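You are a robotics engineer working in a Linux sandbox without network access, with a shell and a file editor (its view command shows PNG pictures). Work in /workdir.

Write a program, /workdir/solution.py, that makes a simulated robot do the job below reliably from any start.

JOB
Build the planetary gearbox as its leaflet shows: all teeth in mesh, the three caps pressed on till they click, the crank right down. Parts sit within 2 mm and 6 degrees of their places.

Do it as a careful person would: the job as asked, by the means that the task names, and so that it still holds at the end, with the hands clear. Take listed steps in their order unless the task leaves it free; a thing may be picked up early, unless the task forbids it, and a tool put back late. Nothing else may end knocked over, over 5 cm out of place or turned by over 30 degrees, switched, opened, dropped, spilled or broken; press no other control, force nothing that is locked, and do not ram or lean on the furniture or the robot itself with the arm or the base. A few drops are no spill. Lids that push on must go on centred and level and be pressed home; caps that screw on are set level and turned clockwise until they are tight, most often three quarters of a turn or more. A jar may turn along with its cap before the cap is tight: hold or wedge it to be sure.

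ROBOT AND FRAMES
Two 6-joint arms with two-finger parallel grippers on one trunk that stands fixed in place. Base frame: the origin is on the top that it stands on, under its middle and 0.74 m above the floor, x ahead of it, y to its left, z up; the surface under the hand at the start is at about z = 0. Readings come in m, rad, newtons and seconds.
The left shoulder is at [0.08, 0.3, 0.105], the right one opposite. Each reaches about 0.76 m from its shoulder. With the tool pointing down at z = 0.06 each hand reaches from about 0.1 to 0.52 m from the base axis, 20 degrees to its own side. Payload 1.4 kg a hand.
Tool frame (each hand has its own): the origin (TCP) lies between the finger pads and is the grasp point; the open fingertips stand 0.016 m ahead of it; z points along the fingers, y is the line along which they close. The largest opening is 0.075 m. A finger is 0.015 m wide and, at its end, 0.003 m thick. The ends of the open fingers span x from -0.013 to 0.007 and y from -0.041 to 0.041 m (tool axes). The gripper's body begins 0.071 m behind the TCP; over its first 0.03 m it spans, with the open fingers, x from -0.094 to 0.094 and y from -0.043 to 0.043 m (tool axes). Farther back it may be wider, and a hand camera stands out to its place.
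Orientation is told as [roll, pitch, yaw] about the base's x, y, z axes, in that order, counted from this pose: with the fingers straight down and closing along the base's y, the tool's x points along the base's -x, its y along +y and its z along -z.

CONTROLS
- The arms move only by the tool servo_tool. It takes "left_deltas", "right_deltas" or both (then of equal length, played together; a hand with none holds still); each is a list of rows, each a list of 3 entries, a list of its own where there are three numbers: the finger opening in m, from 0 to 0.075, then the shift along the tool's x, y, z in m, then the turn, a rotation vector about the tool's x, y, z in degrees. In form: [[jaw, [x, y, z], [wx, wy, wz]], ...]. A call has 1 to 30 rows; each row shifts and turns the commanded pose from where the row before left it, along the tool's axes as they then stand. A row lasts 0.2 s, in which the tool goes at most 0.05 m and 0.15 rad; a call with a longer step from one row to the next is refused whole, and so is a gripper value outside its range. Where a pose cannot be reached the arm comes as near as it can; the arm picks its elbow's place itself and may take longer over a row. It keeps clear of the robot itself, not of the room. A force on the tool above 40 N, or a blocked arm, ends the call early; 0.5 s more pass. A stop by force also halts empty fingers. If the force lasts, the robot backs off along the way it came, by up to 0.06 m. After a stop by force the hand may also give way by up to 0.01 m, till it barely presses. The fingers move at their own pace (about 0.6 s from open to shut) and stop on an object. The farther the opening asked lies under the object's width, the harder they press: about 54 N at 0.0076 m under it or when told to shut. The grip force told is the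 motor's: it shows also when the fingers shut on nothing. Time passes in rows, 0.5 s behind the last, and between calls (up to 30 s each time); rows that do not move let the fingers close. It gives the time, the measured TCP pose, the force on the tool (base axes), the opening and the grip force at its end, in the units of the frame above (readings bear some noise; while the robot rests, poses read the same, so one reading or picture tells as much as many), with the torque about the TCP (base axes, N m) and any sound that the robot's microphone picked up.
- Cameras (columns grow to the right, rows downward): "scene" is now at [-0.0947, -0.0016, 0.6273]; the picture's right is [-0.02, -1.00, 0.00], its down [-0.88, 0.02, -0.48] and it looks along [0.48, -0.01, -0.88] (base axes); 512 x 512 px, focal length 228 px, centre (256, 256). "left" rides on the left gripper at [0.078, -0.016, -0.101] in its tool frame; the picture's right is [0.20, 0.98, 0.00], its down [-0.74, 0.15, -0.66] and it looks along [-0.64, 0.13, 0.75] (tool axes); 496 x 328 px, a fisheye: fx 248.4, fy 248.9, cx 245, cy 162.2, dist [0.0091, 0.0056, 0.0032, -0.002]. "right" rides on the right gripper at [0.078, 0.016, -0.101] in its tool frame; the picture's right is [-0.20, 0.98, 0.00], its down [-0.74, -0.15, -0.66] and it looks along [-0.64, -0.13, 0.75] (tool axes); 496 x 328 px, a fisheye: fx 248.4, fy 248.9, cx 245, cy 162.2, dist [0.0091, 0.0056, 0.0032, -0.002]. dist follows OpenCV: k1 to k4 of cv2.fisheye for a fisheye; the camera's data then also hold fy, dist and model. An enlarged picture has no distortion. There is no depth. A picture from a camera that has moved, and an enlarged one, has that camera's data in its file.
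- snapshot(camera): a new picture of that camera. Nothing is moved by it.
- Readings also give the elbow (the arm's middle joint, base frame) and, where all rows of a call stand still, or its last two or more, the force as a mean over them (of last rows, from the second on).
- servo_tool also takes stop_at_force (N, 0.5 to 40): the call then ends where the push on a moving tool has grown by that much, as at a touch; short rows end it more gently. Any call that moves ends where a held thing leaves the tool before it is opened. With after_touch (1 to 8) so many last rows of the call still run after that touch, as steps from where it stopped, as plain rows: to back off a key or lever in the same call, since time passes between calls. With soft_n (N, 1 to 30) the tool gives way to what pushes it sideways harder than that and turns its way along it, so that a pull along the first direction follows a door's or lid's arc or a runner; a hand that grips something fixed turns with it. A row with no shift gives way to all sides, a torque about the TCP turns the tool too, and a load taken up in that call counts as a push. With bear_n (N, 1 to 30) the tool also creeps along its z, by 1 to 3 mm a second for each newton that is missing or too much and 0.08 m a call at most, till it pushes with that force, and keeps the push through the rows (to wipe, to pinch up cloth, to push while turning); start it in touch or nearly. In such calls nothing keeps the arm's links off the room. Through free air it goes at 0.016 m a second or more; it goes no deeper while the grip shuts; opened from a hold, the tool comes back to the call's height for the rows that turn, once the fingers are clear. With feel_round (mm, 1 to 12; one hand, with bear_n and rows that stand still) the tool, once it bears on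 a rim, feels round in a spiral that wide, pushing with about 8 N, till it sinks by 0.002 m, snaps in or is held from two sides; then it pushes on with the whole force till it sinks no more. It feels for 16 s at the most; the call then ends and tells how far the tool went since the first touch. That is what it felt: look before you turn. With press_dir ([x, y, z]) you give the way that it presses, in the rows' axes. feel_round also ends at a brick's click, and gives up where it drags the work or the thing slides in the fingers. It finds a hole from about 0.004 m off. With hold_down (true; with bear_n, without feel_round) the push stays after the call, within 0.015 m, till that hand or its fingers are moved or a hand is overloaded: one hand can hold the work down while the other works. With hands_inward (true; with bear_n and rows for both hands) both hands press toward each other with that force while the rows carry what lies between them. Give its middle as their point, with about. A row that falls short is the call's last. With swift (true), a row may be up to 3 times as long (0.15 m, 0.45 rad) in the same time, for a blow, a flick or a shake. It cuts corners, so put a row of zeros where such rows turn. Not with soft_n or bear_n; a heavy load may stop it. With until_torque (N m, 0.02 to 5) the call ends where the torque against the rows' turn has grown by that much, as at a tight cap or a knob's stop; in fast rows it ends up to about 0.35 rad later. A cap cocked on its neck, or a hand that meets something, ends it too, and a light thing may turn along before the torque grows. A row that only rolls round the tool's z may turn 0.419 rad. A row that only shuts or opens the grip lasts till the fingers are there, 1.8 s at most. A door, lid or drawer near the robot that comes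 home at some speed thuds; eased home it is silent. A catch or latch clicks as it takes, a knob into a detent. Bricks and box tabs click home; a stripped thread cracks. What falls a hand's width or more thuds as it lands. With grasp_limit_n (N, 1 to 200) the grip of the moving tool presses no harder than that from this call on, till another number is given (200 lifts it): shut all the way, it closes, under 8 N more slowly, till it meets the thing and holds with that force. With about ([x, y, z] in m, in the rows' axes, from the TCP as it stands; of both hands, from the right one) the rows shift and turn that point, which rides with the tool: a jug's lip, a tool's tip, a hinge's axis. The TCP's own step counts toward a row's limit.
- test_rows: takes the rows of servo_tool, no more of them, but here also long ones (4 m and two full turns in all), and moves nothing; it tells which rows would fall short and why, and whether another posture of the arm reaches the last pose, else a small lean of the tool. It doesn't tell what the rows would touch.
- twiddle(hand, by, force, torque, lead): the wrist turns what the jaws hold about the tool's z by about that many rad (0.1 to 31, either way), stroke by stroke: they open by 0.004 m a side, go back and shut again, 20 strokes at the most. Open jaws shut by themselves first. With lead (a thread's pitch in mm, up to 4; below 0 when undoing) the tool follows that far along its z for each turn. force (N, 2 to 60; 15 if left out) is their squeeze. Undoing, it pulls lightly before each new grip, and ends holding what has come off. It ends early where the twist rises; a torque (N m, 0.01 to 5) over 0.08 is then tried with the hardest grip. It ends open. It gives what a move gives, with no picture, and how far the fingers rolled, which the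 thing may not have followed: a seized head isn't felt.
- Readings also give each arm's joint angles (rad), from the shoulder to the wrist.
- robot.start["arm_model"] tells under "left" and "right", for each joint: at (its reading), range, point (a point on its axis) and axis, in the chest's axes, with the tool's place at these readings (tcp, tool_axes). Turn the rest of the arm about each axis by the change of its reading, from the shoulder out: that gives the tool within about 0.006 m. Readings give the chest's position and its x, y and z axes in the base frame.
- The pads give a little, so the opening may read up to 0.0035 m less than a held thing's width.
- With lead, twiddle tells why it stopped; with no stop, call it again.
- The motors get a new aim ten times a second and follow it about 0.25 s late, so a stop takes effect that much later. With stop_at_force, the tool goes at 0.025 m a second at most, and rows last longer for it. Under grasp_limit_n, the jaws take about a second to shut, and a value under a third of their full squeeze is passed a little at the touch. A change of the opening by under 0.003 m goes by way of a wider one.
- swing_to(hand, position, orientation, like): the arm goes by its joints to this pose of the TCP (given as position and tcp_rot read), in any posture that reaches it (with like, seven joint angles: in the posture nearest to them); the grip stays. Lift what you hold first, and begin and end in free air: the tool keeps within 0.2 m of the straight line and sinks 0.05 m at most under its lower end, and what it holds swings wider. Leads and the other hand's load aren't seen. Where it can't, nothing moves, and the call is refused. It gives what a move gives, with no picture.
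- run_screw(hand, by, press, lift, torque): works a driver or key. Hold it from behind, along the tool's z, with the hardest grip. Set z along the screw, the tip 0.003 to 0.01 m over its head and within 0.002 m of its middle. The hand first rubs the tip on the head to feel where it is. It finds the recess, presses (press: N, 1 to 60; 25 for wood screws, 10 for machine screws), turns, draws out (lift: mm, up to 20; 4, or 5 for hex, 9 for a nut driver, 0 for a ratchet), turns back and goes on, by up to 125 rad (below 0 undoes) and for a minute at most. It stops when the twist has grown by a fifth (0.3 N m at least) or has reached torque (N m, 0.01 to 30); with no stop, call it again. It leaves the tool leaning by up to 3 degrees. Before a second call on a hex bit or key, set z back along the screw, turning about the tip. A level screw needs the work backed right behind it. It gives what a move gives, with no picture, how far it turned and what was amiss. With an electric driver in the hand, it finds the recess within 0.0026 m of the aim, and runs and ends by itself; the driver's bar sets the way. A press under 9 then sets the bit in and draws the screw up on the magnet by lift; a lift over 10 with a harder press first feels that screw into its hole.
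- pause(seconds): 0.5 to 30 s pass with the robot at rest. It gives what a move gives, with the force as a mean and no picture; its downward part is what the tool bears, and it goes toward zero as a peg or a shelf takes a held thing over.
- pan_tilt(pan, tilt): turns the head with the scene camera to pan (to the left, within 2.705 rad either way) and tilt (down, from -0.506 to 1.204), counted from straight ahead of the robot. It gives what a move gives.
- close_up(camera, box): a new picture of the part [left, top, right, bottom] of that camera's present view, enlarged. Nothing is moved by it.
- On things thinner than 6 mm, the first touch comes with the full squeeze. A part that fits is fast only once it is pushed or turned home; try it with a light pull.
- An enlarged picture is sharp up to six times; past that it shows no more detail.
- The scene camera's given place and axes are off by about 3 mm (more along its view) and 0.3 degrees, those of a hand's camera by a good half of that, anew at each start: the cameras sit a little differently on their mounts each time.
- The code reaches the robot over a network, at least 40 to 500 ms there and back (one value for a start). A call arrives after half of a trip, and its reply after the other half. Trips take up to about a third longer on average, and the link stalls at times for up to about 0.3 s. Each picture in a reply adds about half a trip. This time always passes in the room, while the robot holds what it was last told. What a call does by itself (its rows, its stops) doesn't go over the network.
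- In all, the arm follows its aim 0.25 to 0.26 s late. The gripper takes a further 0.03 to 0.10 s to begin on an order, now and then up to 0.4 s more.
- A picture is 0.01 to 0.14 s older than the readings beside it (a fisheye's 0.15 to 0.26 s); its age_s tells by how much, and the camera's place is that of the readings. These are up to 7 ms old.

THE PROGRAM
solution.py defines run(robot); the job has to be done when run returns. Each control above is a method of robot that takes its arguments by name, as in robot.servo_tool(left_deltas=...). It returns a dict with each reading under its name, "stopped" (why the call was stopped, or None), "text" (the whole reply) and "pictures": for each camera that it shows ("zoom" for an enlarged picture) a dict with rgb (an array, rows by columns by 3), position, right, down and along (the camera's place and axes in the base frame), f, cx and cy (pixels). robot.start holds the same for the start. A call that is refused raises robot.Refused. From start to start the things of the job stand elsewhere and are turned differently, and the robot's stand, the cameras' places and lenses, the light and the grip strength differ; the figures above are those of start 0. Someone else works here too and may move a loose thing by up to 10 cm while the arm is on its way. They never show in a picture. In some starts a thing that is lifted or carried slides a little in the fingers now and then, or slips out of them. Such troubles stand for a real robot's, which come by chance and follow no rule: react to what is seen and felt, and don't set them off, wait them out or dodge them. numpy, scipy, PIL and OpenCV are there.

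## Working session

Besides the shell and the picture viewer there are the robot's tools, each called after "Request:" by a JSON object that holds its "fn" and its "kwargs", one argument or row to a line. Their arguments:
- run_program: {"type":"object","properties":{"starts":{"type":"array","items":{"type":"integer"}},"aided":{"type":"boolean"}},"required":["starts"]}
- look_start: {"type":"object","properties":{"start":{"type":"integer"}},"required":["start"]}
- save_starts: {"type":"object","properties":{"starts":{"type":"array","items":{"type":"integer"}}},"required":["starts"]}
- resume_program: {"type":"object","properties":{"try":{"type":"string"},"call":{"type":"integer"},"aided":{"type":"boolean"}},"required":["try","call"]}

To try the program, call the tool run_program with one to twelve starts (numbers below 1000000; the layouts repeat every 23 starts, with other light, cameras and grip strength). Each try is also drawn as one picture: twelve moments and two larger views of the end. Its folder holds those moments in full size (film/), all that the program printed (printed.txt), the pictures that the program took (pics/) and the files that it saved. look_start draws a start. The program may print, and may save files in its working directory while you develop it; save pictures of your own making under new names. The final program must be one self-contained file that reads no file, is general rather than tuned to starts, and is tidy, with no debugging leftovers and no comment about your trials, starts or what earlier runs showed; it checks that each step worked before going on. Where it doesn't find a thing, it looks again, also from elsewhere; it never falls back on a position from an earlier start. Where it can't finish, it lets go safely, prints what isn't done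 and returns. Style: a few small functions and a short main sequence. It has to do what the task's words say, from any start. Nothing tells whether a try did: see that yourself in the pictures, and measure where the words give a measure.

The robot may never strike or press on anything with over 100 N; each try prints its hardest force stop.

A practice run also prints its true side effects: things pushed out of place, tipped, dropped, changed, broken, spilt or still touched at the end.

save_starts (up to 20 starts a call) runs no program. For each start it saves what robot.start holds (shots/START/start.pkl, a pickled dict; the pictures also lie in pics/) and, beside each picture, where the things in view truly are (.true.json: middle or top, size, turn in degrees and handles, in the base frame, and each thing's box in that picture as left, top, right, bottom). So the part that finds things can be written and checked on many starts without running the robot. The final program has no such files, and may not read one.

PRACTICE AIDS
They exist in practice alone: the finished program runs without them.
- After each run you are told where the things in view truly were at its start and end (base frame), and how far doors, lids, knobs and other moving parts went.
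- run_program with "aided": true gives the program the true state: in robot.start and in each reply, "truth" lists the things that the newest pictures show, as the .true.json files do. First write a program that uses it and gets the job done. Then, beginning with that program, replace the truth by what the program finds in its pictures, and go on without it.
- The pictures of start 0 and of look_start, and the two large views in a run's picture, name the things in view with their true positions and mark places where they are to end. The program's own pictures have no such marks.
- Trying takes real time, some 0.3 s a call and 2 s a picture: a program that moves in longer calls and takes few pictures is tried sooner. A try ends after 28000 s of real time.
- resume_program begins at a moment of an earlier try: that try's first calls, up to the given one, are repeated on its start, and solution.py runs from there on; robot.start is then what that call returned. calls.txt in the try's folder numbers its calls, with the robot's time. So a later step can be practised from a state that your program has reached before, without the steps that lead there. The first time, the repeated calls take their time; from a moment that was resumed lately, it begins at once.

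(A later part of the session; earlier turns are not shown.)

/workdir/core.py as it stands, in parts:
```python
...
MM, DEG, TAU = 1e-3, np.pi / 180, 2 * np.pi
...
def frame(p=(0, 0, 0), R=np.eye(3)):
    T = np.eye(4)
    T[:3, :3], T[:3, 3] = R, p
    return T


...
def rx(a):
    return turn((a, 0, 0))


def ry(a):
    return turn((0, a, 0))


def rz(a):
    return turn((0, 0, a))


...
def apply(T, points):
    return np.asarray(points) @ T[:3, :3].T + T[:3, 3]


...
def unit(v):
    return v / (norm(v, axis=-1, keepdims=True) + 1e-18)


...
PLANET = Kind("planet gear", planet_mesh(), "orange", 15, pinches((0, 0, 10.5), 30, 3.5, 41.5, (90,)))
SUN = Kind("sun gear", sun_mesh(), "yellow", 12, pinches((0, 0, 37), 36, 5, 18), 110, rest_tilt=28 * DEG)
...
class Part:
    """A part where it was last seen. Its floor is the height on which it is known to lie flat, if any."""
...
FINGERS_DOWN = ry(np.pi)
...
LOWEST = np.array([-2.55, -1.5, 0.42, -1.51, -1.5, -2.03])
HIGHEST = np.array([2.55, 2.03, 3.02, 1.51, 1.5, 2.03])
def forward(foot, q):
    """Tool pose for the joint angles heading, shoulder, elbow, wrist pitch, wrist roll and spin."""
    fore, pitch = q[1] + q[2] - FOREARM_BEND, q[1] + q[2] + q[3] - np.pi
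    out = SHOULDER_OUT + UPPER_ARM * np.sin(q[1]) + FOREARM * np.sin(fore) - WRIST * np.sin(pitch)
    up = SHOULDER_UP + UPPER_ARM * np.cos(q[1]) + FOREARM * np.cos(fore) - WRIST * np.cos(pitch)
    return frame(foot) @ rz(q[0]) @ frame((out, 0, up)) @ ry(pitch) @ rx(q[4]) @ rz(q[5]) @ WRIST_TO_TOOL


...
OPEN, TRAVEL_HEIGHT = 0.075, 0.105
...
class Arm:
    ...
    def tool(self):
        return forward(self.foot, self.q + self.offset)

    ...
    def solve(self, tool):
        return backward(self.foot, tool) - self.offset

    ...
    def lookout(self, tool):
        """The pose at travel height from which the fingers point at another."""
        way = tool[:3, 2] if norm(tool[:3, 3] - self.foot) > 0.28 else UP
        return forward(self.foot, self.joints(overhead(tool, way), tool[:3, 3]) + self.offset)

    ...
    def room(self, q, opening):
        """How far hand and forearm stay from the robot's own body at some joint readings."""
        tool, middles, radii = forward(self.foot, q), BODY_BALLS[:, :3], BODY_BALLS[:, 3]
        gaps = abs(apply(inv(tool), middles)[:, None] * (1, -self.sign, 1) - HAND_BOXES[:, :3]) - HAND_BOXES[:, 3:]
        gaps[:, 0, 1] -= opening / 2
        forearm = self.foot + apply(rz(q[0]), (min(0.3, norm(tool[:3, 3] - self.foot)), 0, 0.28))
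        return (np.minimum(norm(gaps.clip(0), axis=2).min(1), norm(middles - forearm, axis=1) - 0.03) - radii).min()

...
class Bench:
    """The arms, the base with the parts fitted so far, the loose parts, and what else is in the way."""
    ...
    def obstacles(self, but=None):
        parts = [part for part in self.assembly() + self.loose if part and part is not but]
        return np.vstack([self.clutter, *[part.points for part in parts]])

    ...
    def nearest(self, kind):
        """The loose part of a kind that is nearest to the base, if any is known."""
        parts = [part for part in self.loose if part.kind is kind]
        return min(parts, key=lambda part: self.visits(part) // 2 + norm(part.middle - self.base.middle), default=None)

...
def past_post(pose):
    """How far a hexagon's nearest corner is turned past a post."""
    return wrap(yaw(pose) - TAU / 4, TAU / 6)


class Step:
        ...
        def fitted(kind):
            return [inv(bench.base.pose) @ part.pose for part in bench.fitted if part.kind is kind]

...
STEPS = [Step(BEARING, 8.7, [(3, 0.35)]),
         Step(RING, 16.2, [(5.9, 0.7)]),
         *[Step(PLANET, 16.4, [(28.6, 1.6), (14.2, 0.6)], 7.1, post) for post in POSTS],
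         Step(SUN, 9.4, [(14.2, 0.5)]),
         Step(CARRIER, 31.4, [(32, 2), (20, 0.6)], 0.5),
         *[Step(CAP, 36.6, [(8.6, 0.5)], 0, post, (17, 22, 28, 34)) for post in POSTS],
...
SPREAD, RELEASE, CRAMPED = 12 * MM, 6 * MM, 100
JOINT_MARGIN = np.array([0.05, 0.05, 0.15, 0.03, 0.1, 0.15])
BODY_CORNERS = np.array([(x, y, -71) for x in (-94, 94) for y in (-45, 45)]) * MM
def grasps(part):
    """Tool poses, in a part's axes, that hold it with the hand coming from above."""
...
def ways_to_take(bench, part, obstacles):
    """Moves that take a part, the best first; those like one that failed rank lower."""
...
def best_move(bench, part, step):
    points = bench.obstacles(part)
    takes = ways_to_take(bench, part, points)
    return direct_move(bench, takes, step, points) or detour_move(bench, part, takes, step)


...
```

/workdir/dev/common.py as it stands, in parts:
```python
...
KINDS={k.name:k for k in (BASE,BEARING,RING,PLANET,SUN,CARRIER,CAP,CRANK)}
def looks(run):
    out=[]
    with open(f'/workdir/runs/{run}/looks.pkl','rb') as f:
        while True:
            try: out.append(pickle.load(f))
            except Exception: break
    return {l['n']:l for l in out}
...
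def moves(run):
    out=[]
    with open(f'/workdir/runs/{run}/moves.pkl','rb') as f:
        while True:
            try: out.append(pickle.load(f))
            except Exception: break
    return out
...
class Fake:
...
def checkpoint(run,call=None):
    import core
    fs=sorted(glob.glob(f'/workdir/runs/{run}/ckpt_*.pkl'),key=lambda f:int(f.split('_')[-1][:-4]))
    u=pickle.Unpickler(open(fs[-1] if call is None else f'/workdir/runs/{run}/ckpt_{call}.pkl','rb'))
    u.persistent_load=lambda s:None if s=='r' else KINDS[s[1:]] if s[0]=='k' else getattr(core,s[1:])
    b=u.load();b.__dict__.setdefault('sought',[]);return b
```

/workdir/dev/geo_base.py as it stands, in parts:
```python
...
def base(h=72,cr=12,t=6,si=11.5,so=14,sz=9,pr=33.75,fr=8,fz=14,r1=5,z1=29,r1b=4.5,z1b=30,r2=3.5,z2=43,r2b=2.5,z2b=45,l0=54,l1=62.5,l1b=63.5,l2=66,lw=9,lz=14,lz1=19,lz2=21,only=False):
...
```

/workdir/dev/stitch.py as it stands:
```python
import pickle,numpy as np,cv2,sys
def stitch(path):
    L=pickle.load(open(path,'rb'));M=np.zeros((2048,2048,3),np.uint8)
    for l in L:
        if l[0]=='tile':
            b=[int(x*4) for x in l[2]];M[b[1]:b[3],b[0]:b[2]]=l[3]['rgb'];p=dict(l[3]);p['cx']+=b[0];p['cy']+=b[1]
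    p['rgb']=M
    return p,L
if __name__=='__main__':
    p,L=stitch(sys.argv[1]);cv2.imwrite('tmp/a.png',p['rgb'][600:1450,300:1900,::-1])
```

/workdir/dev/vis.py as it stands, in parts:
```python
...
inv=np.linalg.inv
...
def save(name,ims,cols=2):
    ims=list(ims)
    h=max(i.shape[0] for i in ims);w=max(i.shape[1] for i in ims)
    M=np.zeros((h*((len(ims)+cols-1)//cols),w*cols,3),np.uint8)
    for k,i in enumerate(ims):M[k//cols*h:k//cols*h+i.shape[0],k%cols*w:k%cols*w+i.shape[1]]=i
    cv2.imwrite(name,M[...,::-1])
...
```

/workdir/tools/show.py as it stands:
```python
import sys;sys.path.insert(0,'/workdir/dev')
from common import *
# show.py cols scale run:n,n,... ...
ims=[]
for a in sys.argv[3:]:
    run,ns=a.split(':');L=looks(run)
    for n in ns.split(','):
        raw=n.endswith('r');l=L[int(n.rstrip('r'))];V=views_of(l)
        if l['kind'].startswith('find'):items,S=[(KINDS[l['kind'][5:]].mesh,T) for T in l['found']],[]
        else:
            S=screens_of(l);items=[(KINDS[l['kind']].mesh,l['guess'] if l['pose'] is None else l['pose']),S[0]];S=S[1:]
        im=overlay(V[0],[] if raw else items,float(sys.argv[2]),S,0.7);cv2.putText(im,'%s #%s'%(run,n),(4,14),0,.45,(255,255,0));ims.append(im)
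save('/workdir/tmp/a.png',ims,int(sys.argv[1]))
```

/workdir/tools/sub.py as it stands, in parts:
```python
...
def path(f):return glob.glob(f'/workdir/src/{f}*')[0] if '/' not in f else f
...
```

View /workdir/tmp/a.png

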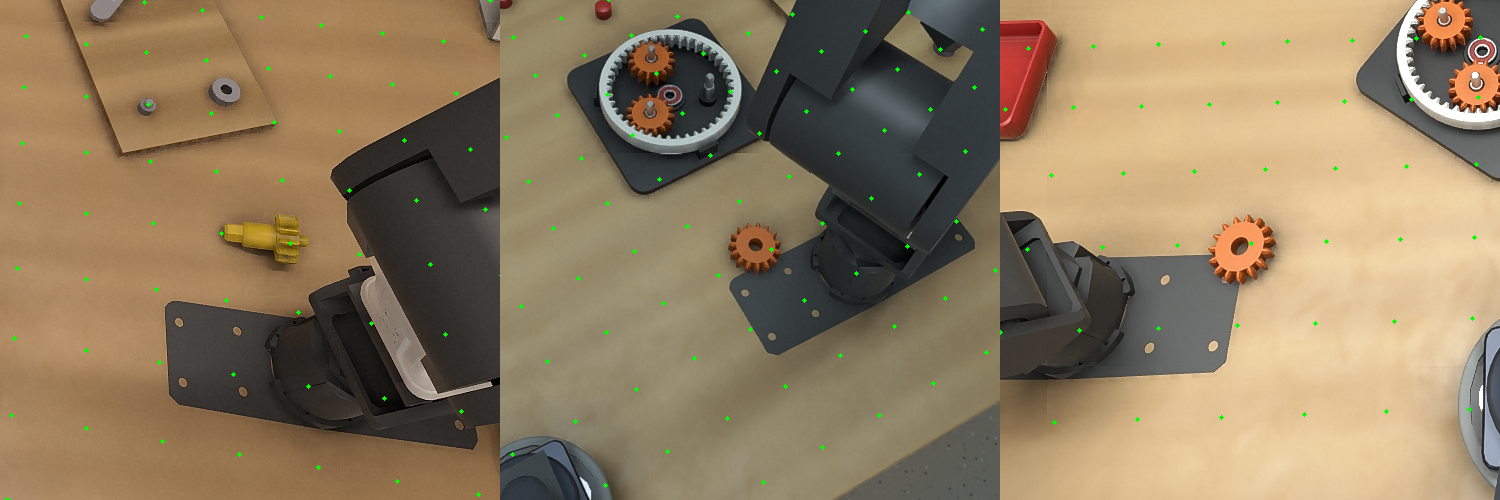

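```bash
cd /workdir && export OMP_NUM_THREADS=1 && cat dev/t11.py; cat > dev/t19.py <<'E'
from common import *
M=moves('024_start47')
b=checkpoint('024_start47',409);part=b.nearest(SUN)
for c,st,side,aim,q,bias,r in M:
    if c in(396,411,425):
        a=b.arms[side=='right'];print(c,side,'q',q,'aim',aim,'room %.1f'%(1e3*a.room(q,OPEN)),forward(a.foot,q)[:3,3],[l for l in r['text'].splitlines() if 'reach' in l][0][:420])
W=ways_to_take(b,part,b.obstacles(part));print(len(W),[(w.arm.side[0],round(w.cost)) for w in W[::max(1,len(W)//20)]])
m=best_move(b,part,STEPS[5]);T=part.pose@m.grasp.pose;a=m.arm
print(a.side,m.cost,T[:3,3],T[:3,2],T[:3,0],a.solve(T),[round(1e3*a.room(a.solve(X),o),1) for X in (T,a.lookout(T)) for o in (.03,OPEN)])
E
python dev/t19.py; ls runs/024_start47/film | head -20; ls dev
```

```text
from common import *
np.set_printoptions(precision=3)
for run in sys.argv[1:]:
    M=moves(run);c=0
    for i,(call,step,side,aim,q,bias,r) in enumerate(M):
        if 'out of reach' in r['text'] or r.get('stopped'):
            c+=1
            if c>3:continue
            foot=np.array([.06,.3 if side=='left' else -.3,0])
            prev=[m for m in M[:i] if m[2]==side][-1]
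            o='right' if side=='left' else 'left'
            print(run,call,step,side,'\n  prev q',prev[4],'p',forward(foot,prev[4])[:3,3],'\n  aim',aim,'p',forward(foot,aim)[:3,3],'\n  q',q,'p',forward(foot,q)[:3,3],'other',r[o+'_position'],r[o+'_joint angles'])
            print('  ',[l for l in r['text'].split('\n') if 'reach' in l or 'stop' in l])
    print(run,c)
396 right q [ 1.21 -0.31  2.31  1.19 -0.42  0.04] aim [ 1.72 -0.56  2.44  1.52 -0.32 -0.5 ] room 3.0 [ 0.17 -0.2   0.09] right hand out of reach, approached as far as the arm can: row 24 (row 24: the arm would meet the robot's body; short by 0.035 m and 0.0 rad)
411 right q [ 1.21 -0.33  2.31  1.2  -0.42  0.05] aim [ 1.72 -0.55  2.43  1.52 -0.32 -0.5 ] room 2.2 [ 0.17 -0.2   0.09] right hand out of reach, approached as far as the arm can: row 24 (row 24: the arm would meet the robot's body; short by 0.034 m and 0.0 rad)
425 right q [ 1.2  -0.33  2.31  1.2  -0.41  0.05] aim [ 1.71 -0.56  2.43  1.52 -0.32 -0.49] room 2.5 [ 0.17 -0.2   0.09] right hand out of reach, approached as far as the arm can: row 24 (row 24: the arm would meet the robot's body; short by 0.036 m and 0.0 rad)
24 [('r', 9), ('r', 10), ('r', 10), ('r', 10), ('r', 10), ('r', 11), ('r', 12), ('r', 13), ('r', 14), ('r', 18), ('r', 19), ('r', 19), ('r', 19), ('r', 20), ('r', 21), ('r', 22), ('r', 24), ('r', 24), ('r', 25), ('r', 28), ('r', 32), ('r', 38), ('r', 38), ('r', 41)]
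right 11.864725425445604 [ 0.15 -0.26  0.02] [-0.24 -0.53 -0.81] [-0.03 -0.83  0.55] [ 0.89  0.25  2.27  1.2  -0.12  0.5 ] [np.float64(24.2), np.float64(6.5), np.float64(-18.2), np.float64(-18.2)]
00_0s.png
01_54s.png
02_79s.png
03_113s.png
04_159s.png
05_227s.png
06_282s.png
07_394s.png
08_546s.png
09_713s.png
10_803s.png
11_925s.png
armchar.py
armchar2.py
b_all.py
b_all2.py
b_cap.py
b_scale.py
bench_fit.py
bundle.py
char2.py
char2a.py
char3.py
collect.py
common.py
geo2.py
geo_base.py
geo_finger.py
geo_parts.py
j.py
kin.py
lag.py
log.py
reach.py
reach2.py
resume.py
run1.py
run_sun.py
selfc.py
selfc2.py
selfc3.py
selfc4.py
selfc5.py
selfc6.py
selfc7.py
stitch.py
t1.py
t10.py
t11.py
t12.py
t13.py
t14.py
t15.py
t16.py
t17.py
t18.py
t19.py
t2.py
t3.py
t4.py
t5.py
t6.py
t7.py
t8.py
t9.py
vis.py
```

```bash
cd /workdir && export OMP_NUM_THREADS=1 && python - <<'E'
import sys;sys.path.insert(0,'dev')
from common import *
fs=sorted(glob.glob('runs/024_start47/film/*.png'))[:8]
ims=[cv2.imread(f)[...,::-1] for f in fs];print(ims[0].shape)
save('tmp/a.png',[cv2.resize(i,None,fx=400/i.shape[1],fy=400/i.shape[1],interpolation=cv2.INTER_AREA) for i in ims],4)
E
grep -E '^[0-9]+ ' runs/024_start47/dev.txt | head -6; cat dev/selfc7.py | head -50
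```

```text
(400, 640, 3)
0 bearing call 14 t17 cpu14
1 ring gear call 91 t159 cpu19
2 planet gear call 145 t253 cpu22
3 planet gear call 215 t353 cpu27
4 planet gear call 303 t493 cpu32
4 planet gear call 334 t546 cpu43
from selfc import *
from scipy.optimize import least_squares
B,F,_=load();foot=np.array([.06,-.3,0])
rng=np.random.default_rng(int(sys.argv[1]))
F=[F[i] for i in rng.choice(len(F),1500,replace=False)]
prep=lambda Ts,jaw:(inv(np.array(Ts)),np.array(jaw))
free=prep([b[1] for b in B]+[f[1] for f in F],[b[0] for b in B+F]);hit=prep([b[2] for b in B],[b[0] for b in B])
H0=np.array([[1,0,8,6,18,3],[87,19,-103,6,6,28],[-38,0,-59,45,60,17],[-76,0,-151,31,37,51],[-30,0,-230,30,30,30]],float)
p0=np.array([62,106,64, 73,35,44, 0,26,53, 0,70,31, -50,180,31, -70,400,31.])
if int(sys.argv[1])%2:p0[9:]=[0,70,31,-25,130,31,-100,400,31]
def dists(x,D):
    Ti,jaw=D;x=x*MM;H=x[:H0.size].reshape(-1,6);p=x[H0.size:];out=[]
    m=np.insert(p[6:].reshape(-1,3),1,0,axis=1)
    S=np.vstack([[p[0],-.3,p[1],p[2]],np.linspace([.06,-.3-p[3],p[4],p[5]],[.06,-.3+p[3],p[4],p[5]],7),m[0],np.linspace(m[1],m[2],6),np.linspace(m[2],m[3],8)])
    P=S[:,:3]@Ti[:,:3,:3].transpose(0,2,1)+Ti[:,None,:3,3]
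    for k,h in enumerate(H):
        d=abs(P-h[:3])-h[3:6]
        if k==0:d[...,1]-=jaw[:,None]/2
        out.append(np.minimum.reduceat(norm(d.clip(0),axis=2)-S[:,3],[0,1,8,9,15],axis=1))
    return np.hstack(out)/MM
x0=np.r_[H0.ravel(),p0]
def res(x,t):
    sm=lambda d:-t*np.log(np.exp(-d.clip(-60,200)/t).sum(1))
    H=x[:H0.size].reshape(-1,6)
    return np.r_[np.minimum(sm(dists(x,free)),0),1.5*np.maximum(sm(dists(x,hit)),0),0.1*(x-x0),10*H[:,3:6].clip(None,0).ravel(),10*H[[0,2,3,4],1]]
x=x0+rng.normal(0,1,len(x0))
for t in (3,1,.5):x=least_squares(res,x,args=(t,),loss='soft_l1',f_scale=8,max_nfev=20).x
print(np.abs(res(x,.5)).sum());print(x[:H0.size].reshape(-1,6).round());print(x[H0.size:].round().reshape(-1,3))
dh=dists(x,hit);df=dists(x,free).min(1)
print('which\n',np.bincount(dh.argmin(1),minlength=25).reshape(5,-1));print('hit pct',np.percentile(dh.min(1),[50,80,90,95,98,99,100]),'free',np.percentile(df[:len(B)],[0,1,5,20,50]))
for i in np.argsort(-dh.min(1))[:12:3]:
    T=inv(hit[0][i]);print(round(dh[i].min()),divmod(dh[i].argmin(),5),ints(T[:3,3]*1e3),backward(foot,T),B[i][0])
```

View /workdir/tmp/a.png

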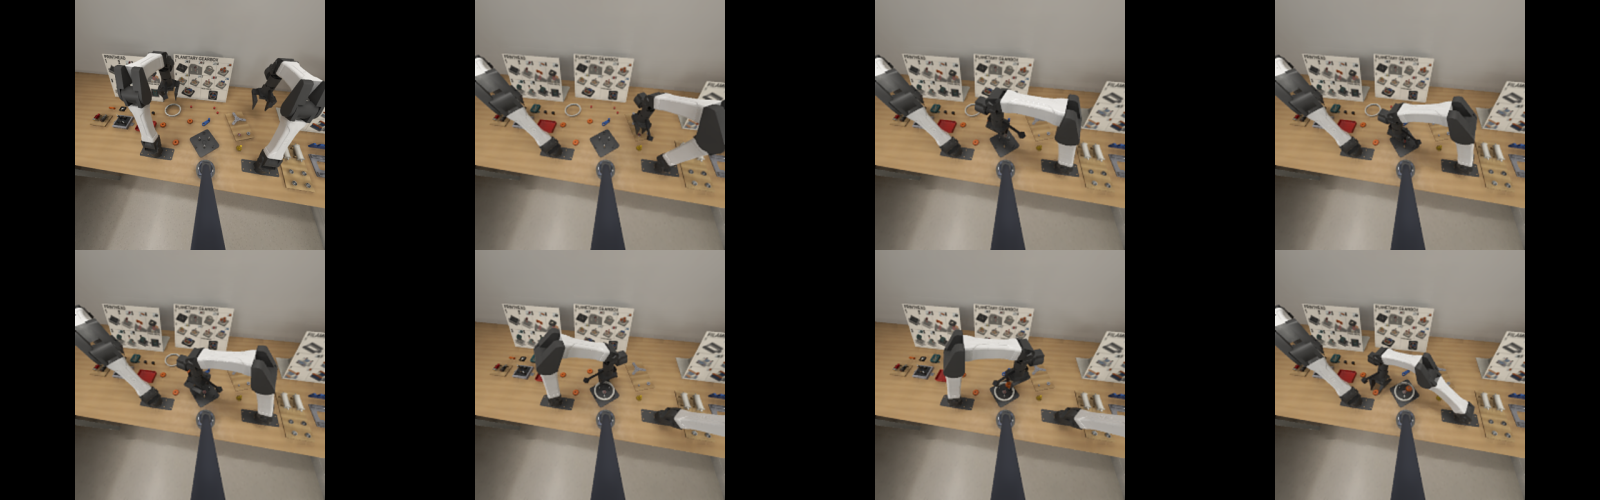

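```bash
cd /workdir && export OMP_NUM_THREADS=1 OPENBLAS_NUM_THREADS=1 && cat > dev/t20.py <<'E'
from common import *
from multiprocessing import Pool
b=Bench(Fake(0))
def ok(tool,opening,up=0.015):
    for a in b.arms:
        if all(((q>LOWEST+JOINT_MARGIN*.3)&(q<HIGHEST-JOINT_MARGIN*.3)).all() and a.room(q,opening)>1e-3 for q in (a.solve(frame(-h*tool[:3,2])@tool) for h in (0,up))) and apply(tool,BODY_CORNERS)[:,2].min()>4e-3: return a.side[0]
def cell(args):
    k,x,y=args;k=KINDS[k];part=Part(k,frame((x,y,0)))
    if np.hypot(x-.06,y-.3)<.05:return '#'
    G=list(grasps(part))
    for g in G:
        r=ok(part.pose@g.pose,g.width+SPREAD)
        if r:return r
    for g in G:
        for t in (8,-8):
            if ok(part.pose@g.pose@frame((0,0,.012))@rx(t*DEG)@frame((0,0,-.012)),g.width+.008):return 't'
    r=.013 if k is PLANET else .004
    p=np.r_[part.pose[:2,3]+r*unit(np.array([x-.06,y-np.clip(y,.227,.373)])),.011]
    for h in np.arange(12)*TAU/12:
        for l in (0,20,40):
            for s in np.arange(8)*TAU/8:
                if ok(frame(p)@rz(h)@ry(l*DEG)@rz(s)@FINGERS_DOWN@frame((0,0,-.016)),0):return 'd'
    return '.'
ys=np.arange(.43,.11,-.0125)
with Pool(2) as P:
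  for x in np.arange(.175,.0,-.0125):
    print('%.3f'%x,*[''.join(P.map(cell,[(k,x,y) for y in ys])) for k in ('planet gear','cap')],sep='   ')
print(ys[[0,-1]])
E
time python dev/t20.py
```

```text
0.175   llllllllllllllrrrrrrrrrrrr   llllllllllllllllllllllllll
0.162   llllllllllllllrrrrrrrrrrrr   llllllllllllllllllllllllll
0.150   lllllllllllllllrrrrrrrrrrr   llllllllllllllllllllllllll
0.137   llllllllllllllllrrrrrrrrrr   llllllllllllllllllllllllll
0.125   lllllllllllllllllrrrrrrrrr   llllllllllllllllllllllllll
0.112   lllllltdddddtlllllrrrrrrrr   lllllltddddtllllllllllllll
0.100   lllddddd#####ddddddrrrrrrr   lllddd..#####dddddlrrlllll
0.087   lldd....######....ddrrrrrr   lld.....######.....drrllll
0.075   lld....########....dlrrrrr   ll.....########.....lrlllr
0.062   ldd....########....dtrrrrr   ld.....########.....lrrlrr
0.050   ldd....########....dlrrrrr   ll.....########.....lrrrrl
0.037   lld....#######.....dlrrrrr   ll.....#######......rrrrrr
0.025   lllddddd######dddddllrrrrr   llld....######....dlrrrrrl
0.012   lllllddddd##dddddllllrrrrr   lllllddddd##..dddllrrrrrll
[0.43 0.12]
real	0m22.896s
user	0m38.752s
sys	0m0.087s
```

```bash
cd /workdir && awk '/^6 carrier/{f=1} /^7 cap/{exit} f' runs/024_start54/dev.txt | head -22 | cut -c1-200; python tools/show.py 4 0.8 024_start54:129,130,131,132
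```

```text
6 carrier call 346 t443 cpu37
   find #126 carrier ['267.2 -493.2 19.5 t1 s0.99']
  take right 267.0 -491.8 19.0 tilt 0 lean 0 off 0.3 -0.2 0.5 0.5 -0.7 -0.3 bias 0.3 -2.8 -0.4 0.9 0.2 -0.4
   reach #127 [0.4 0.1 -11.4 | -0.3 -0.4 -0.0] F 0.2 0.0 0.5 g30.4 s 0.93 0.82
   reach #128 [0.3 -0.5 -0.8 | -0.3 -0.1 0.0] F -0.9 -1.1 1.5 g30.4 s 0.92 0.82
TROUBLE the carrier is not where it was #130 call 364 track<track<see_part<see_both<bring<deliver
  survey call 377 ['base 307 -229 t0', 'cap 456 -230 t0', 'cap 418 -298 t0', 'cap 480 -317 t0', 'cran 447 -373 t1']
6 carrier call 377 t487 cpu43
TROUBLE the carrier is not where it was #131 call 380 track<track<see_part<deliver
  survey call 391 ['base 307 -229 t0', 'cap 466 -234 t0', 'cap 418 -298 t0', 'cap 480 -317 t0', 'cran 447 -373 t1']
6 carrier call 391 t498 cpu47
   call 398 t533 {'stopped': 'stopped in row 18 (right hand): the force on the tool passed its limit at 40 N (the readings are from after the stop); the commanded pose is now the measured one', 'stops
TROUBLE the right arm stopped: stopped in row 18 (right hand): the force on the tool passed its limit at 40 N (the readings are from after the stop); the commanded pose is now the measured one #132 ca
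   call 399 t535 {'stops so far': '1, the hardest at 40 N'}
   call 400 t542 {'stops so far': '1, the hardest at 40 N'}
   call 401 t544 {'stops so far': '1, the hardest at 40 N'}
   call 402 t550 {'stops so far': '1, the hardest at 40 N'}
  survey call 413 ['base 307 -229 t0', 'cap 456 -230 t0', 'cap 418 -298 t0', 'cap 480 -317 t0', 'cran 447 -373 t0']
6 carrier call 413 t550 cpu52
   call 414 t560 {'stops so far': '1, the hardest at 40 N'}
   call 415 t567 {'stops so far': '1, the hardest at 40 N'}
   call 416 t574 {'stops so far': '1, the hardest at 40 N'}
```

View /workdir/tmp/a.png

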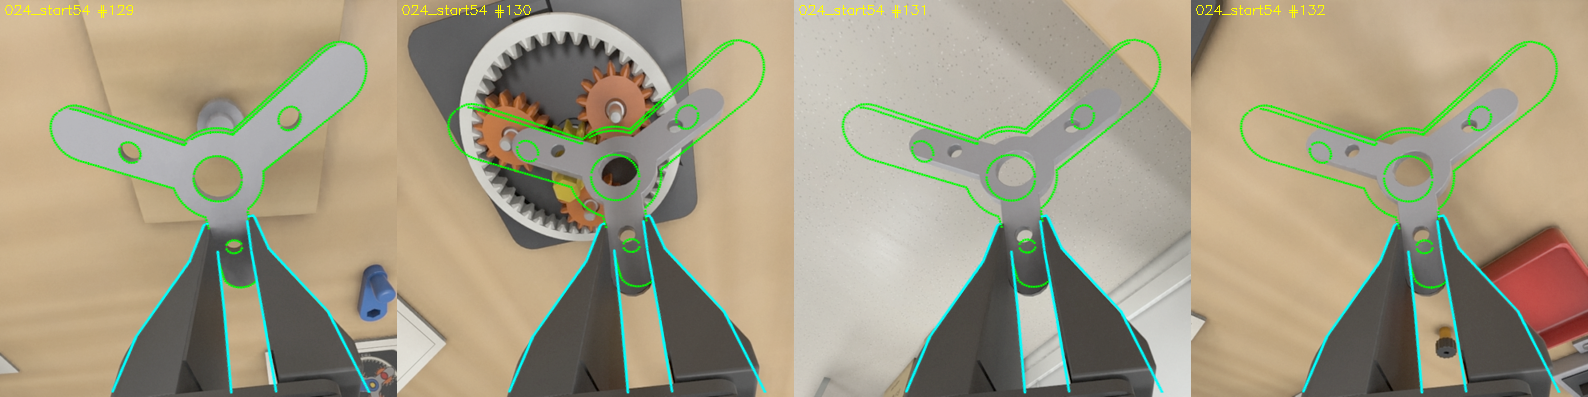

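```bash
cd /workdir && awk '/^10 crank/{f=1} f' runs/024_start55/dev.txt | grep -v -E 'bear|aim' | cut -c1-110; python tools/show.py 3 1.0 024_start55:227,227r,289,293,302,304
```

```text
10 crank call 628 t812 cpu75
   find #212 crank ['350.5 -177.0 -3.8 t1 s0.77']
  take right 349.3 -176.8 -0.8 tilt 1 lean 0 off -1.4 -0.6 1.0 -2.8 3.6 -0.8 bias 3.7 -1.7 -5.8 4.3 3.9 -1.6
   reach #213 [-1.3 0.3 -35.3 | 0.4 -0.1 -0.2] F 0.4 0.2 1.2 g38.0 s 0.67 0.63
   reach #214 [-0.7 -1.3 0.9 | 0.2 -0.0 0.2] F 0.8 1.3 0.0 g38.0 s 0.69 0.63
   reach #215 [-0.0 -1.1 0.3 | 0.1 0.1 -0.1] F 1.5 0.2 -0.9 g38.0 s 0.69 0.63
   dip #226 [0.5 -0.0 -0.7 | -0.3 -1.1 0.4] F -0.3 -0.6 3.8 g24.0 s 0.60 0.84
   dip #228 [0.6 -0.1 -0.2 | 0.2 -0.9 -1.1] F -0.5 -0.8 1.1 g24.0 s 0.63 0.84
   dip #234 [0.7 0.1 -0.4 | -0.1 -1.4 -0.3] F 0.4 -0.8 4.5 g24.0 s 0.62 0.83
   dip #236 [0.7 -0.1 -0.2 | 0.5 -1.4 -1.8] F -0.3 0.5 1.4 g24.0 s 0.64 0.86
   dip #242 [0.8 0.3 -0.7 | -0.2 -2.0 -0.1] F -0.8 -2.1 3.6 g24.0 s 0.60 0.84
   dip #244 [0.7 -0.1 -0.2 | 0.3 -1.7 -1.6] F -0.2 0.6 1.3 g24.0 s 0.63 0.85
   dip #250 [0.9 0.0 -0.6 | -0.0 -1.9 -0.2] F -0.1 -0.4 4.4 g24.0 s 0.62 0.86
   dip #252 [0.6 -0.1 -0.2 | 0.4 -1.9 -1.7] F 1.2 -1.0 -0.5 g24.0 s 0.65 0.82
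   dip #258 [1.4 0.1 0.4 | 0.0 -2.4 -0.3] F -0.2 -1.3 5.3 g24.0 s 0.62 0.84
   dip #260 [1.3 0.1 0.7 | 0.6 -2.6 -1.8] F -0.2 -1.0 0.6 g24.0 s 0.65 0.84
   dip #268 [0.4 -0.1 -0.7 | -0.4 -1.5 0.1] F -0.7 -1.2 2.7 g24.0 s 0.59 0.84
   dip #270 [0.5 -0.5 -0.2 | 0.3 -1.2 -1.2] F -0.3 0.3 0.3 g24.0 s 0.63 0.83
   dip #276 [0.6 0.3 -0.6 | -0.0 -1.8 -0.2] F -0.3 -1.5 4.2 g24.0 s 0.63 0.85
   dip #278 [0.4 -0.3 -0.2 | 0.4 -1.8 -1.7] F 0.5 0.2 0.8 g24.0 s 0.63 0.84
TROUBLE the crank does not go in #280 call 791 thread<deliver
  survey call 806 ['base 146 -125 t0']
10 crank call 806 t1023 cpu96
   dip #291 [0.8 0.3 -4.4 | 0.3 -1.8 -0.4] F -0.1 -0.2 0.5 g24.0 s 0.64 0.82
   lower #293 [0.6 -0.8 1.0 | 0.3 -0.0 -0.1] F 1.1 1.3 2.1 g24.0 s 0.65 0.78
   sits #295 [1.8 0.2 0.5 | -0.5 2.1 11.3] F 2.0 -0.3 -1.5 g75.0 s 0.63 0.80
10 crank call 844 t1079 cpu103
   find #296 crank ['160.3 -127.6 51.4 t2 s0.73']
  take right 160.3 -127.6 51.4 tilt 2 lean 0 off -1.2 -0.5 1.9 -3.0 3.0 -1.8 bias 3.8 1.9 -8.2 5.3 1.7 -4.2
   reach #297 [-1.8 -0.9 -34.5 | -0.0 0.4 0.3] F -0.9 0.1 0.4 g38.0 s 0.58 0.80
   reach #298 [-1.1 -1.0 0.4 | -0.0 1.2 -0.1] F 0.1 1.0 0.9 g38.0 s 0.68 0.80
   reach #299 [0.6 0.3 0.5 | 0.1 0.3 -0.2] F 1.4 0.8 0.2 g38.0 s 0.68 0.80
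   lower #303 [0.2 -0.5 1.1 | 0.0 0.2 -0.5] F -0.8 -1.6 2.1 g24.1 s 0.66 0.80
   lower #305 [0.3 -0.5 1.0 | 0.0 0.1 -0.2] F -0.5 -0.7 4.3 g24.1 s 0.65 0.79
   lower #307 [0.3 -0.6 1.0 | 0.0 0.2 -0.3] F -1.1 0.2 6.0 g24.1 s 0.65 0.80
   sits #309 [1.7 0.2 0.5 | -0.1 2.4 11.7] F 0.1 -0.7 -0.6 g74.9 s 0.63 0.82
END call 886 cpu111
```

View /workdir/tmp/a.png

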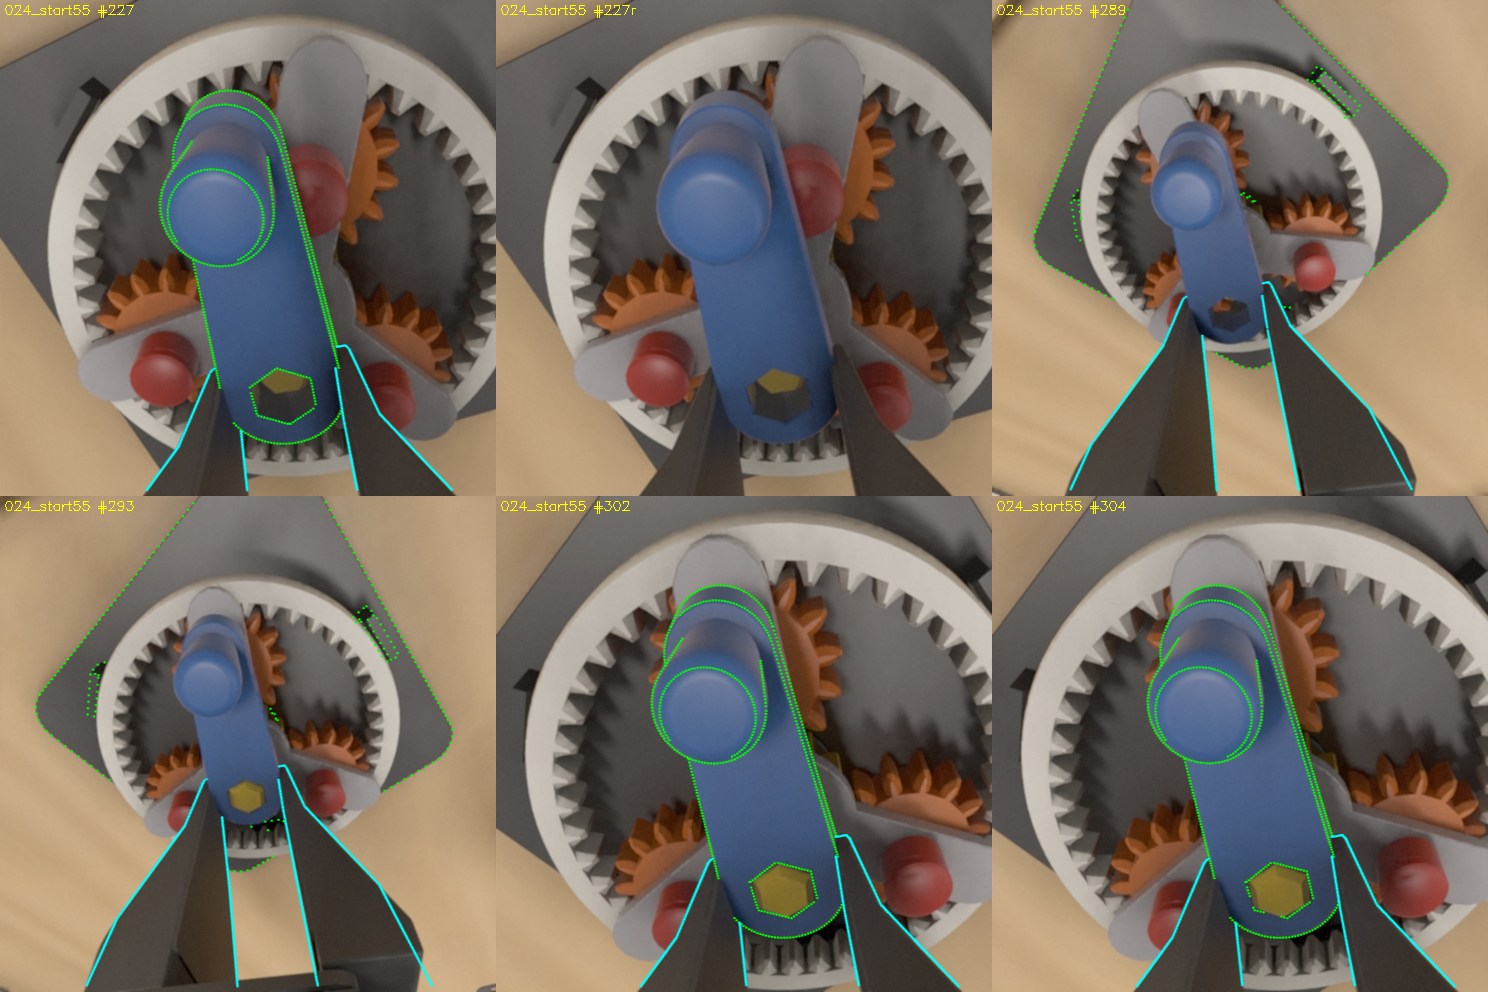

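```bash
cd /workdir && export OMP_NUM_THREADS=1 && cat > dev/t21.py <<'E'
from common import *
for r in sorted(glob.glob('/workdir/runs/02[34]_start*')):
    run=r.split('/')[-1];L=looks(run);o=[]
    for c in sorted(int(f.split('_')[-1][:-4]) for f in glob.glob(r+'/ckpt*')):
        b=checkpoint(run,c)
        if len(b.fitted)==10:o.append('%.0f'%(past_post(inv(b.base.pose)@b.fitted[5].pose)/DEG))
    ls=[(L[n-1],l) for n,l in L.items() if l['step']==10 and l['kind']=='base' and L[n-1]['kind']=='crank' and l['pose'] is not None and L[n-1]['pose'] is not None]
    if o:print(run,o,'crank aimed at %.0f'%(past_post(inv(ls[2][1]['pose'])@ls[2][0]['pose'])/DEG),end=' | ')
L=looks('024_start55');print([(n,l['call']) for n,l in L.items() if 216<=n<=219])
c=L[218]['call'];print(sorted(glob.glob('/workdir/runs/024_start55/pics/*'))[:3])
print([(n,'%.0f'%(past_post(inv(L[n+d]['pose'])@l['pose'])/DEG),round(l['score'],2)) for n,l in L.items() if l['kind']=='sun gear' for d in (1,-1) if L[n+d]['kind']=='base'])
E
python dev/t21.py; sed -n 648,654p runs/024_start55/calls.txt | cut -c1-200
```

```text
023_start0 ['-10'] crank aimed at -9 | 023_start1 ['-4'] crank aimed at -3 | 023_start10 ['-1'] crank aimed at -2 | 023_start2 ['-7'] crank aimed at -8 | 023_start26 ['-14'] crank aimed at -14 | 023_start27 ['4'] crank aimed at 3 | 023_start28 ['8'] crank aimed at 12 | 023_start31 ['0'] crank aimed at 1 | 023_start52 ['-2'] crank aimed at -1 | 023_start7 ['-0'] crank aimed at 0 | 023_start9 ['4', '4'] crank aimed at 21 | 024_start11 ['-2'] crank aimed at -4 | 024_start48 ['-8', '-8'] crank aimed at 4 | 024_start49 ['10'] crank aimed at 2 | 024_start50 ['-1'] crank aimed at -9 | 024_start51 ['4'] crank aimed at 7 | 024_start54 ['-6'] crank aimed at -7 | 024_start55 ['-9', '21', '-13'] crank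 aimed at 21 | 024_start57 ['13'] crank aimed at 12 | [(216, 647), (217, 650), (218, 651), (219, 655)]
['/workdir/runs/024_start55/pics/000_left.json', '/workdir/runs/024_start55/pics/000_left.png', '/workdir/runs/024_start55/pics/000_right.json']
[(116, '-4', np.float64(0.7)), (118, '-8', np.float64(0.69)), (118, '-9', np.float64(0.69)), (120, '-8', np.float64(0.69)), (120, '-8', np.float64(0.69)), (122, '-8', np.float64(0.68)), (122, '-8', np.float64(0.68)), (124, '-8', np.float64(0.68)), (124, '-8', np.float64(0.68)), (126, '-9', np.float64(0.69)), (126, '-9', np.float64(0.69)), (129, '-9', np.float64(0.73))]
648 840.6 s servo_tool
649 841.9 s pause
650 842.0 s close_up
651 843.5 s close_up
652 844.0 s close_up
653 846.3 s servo_tool
654 847.5 s pause
```

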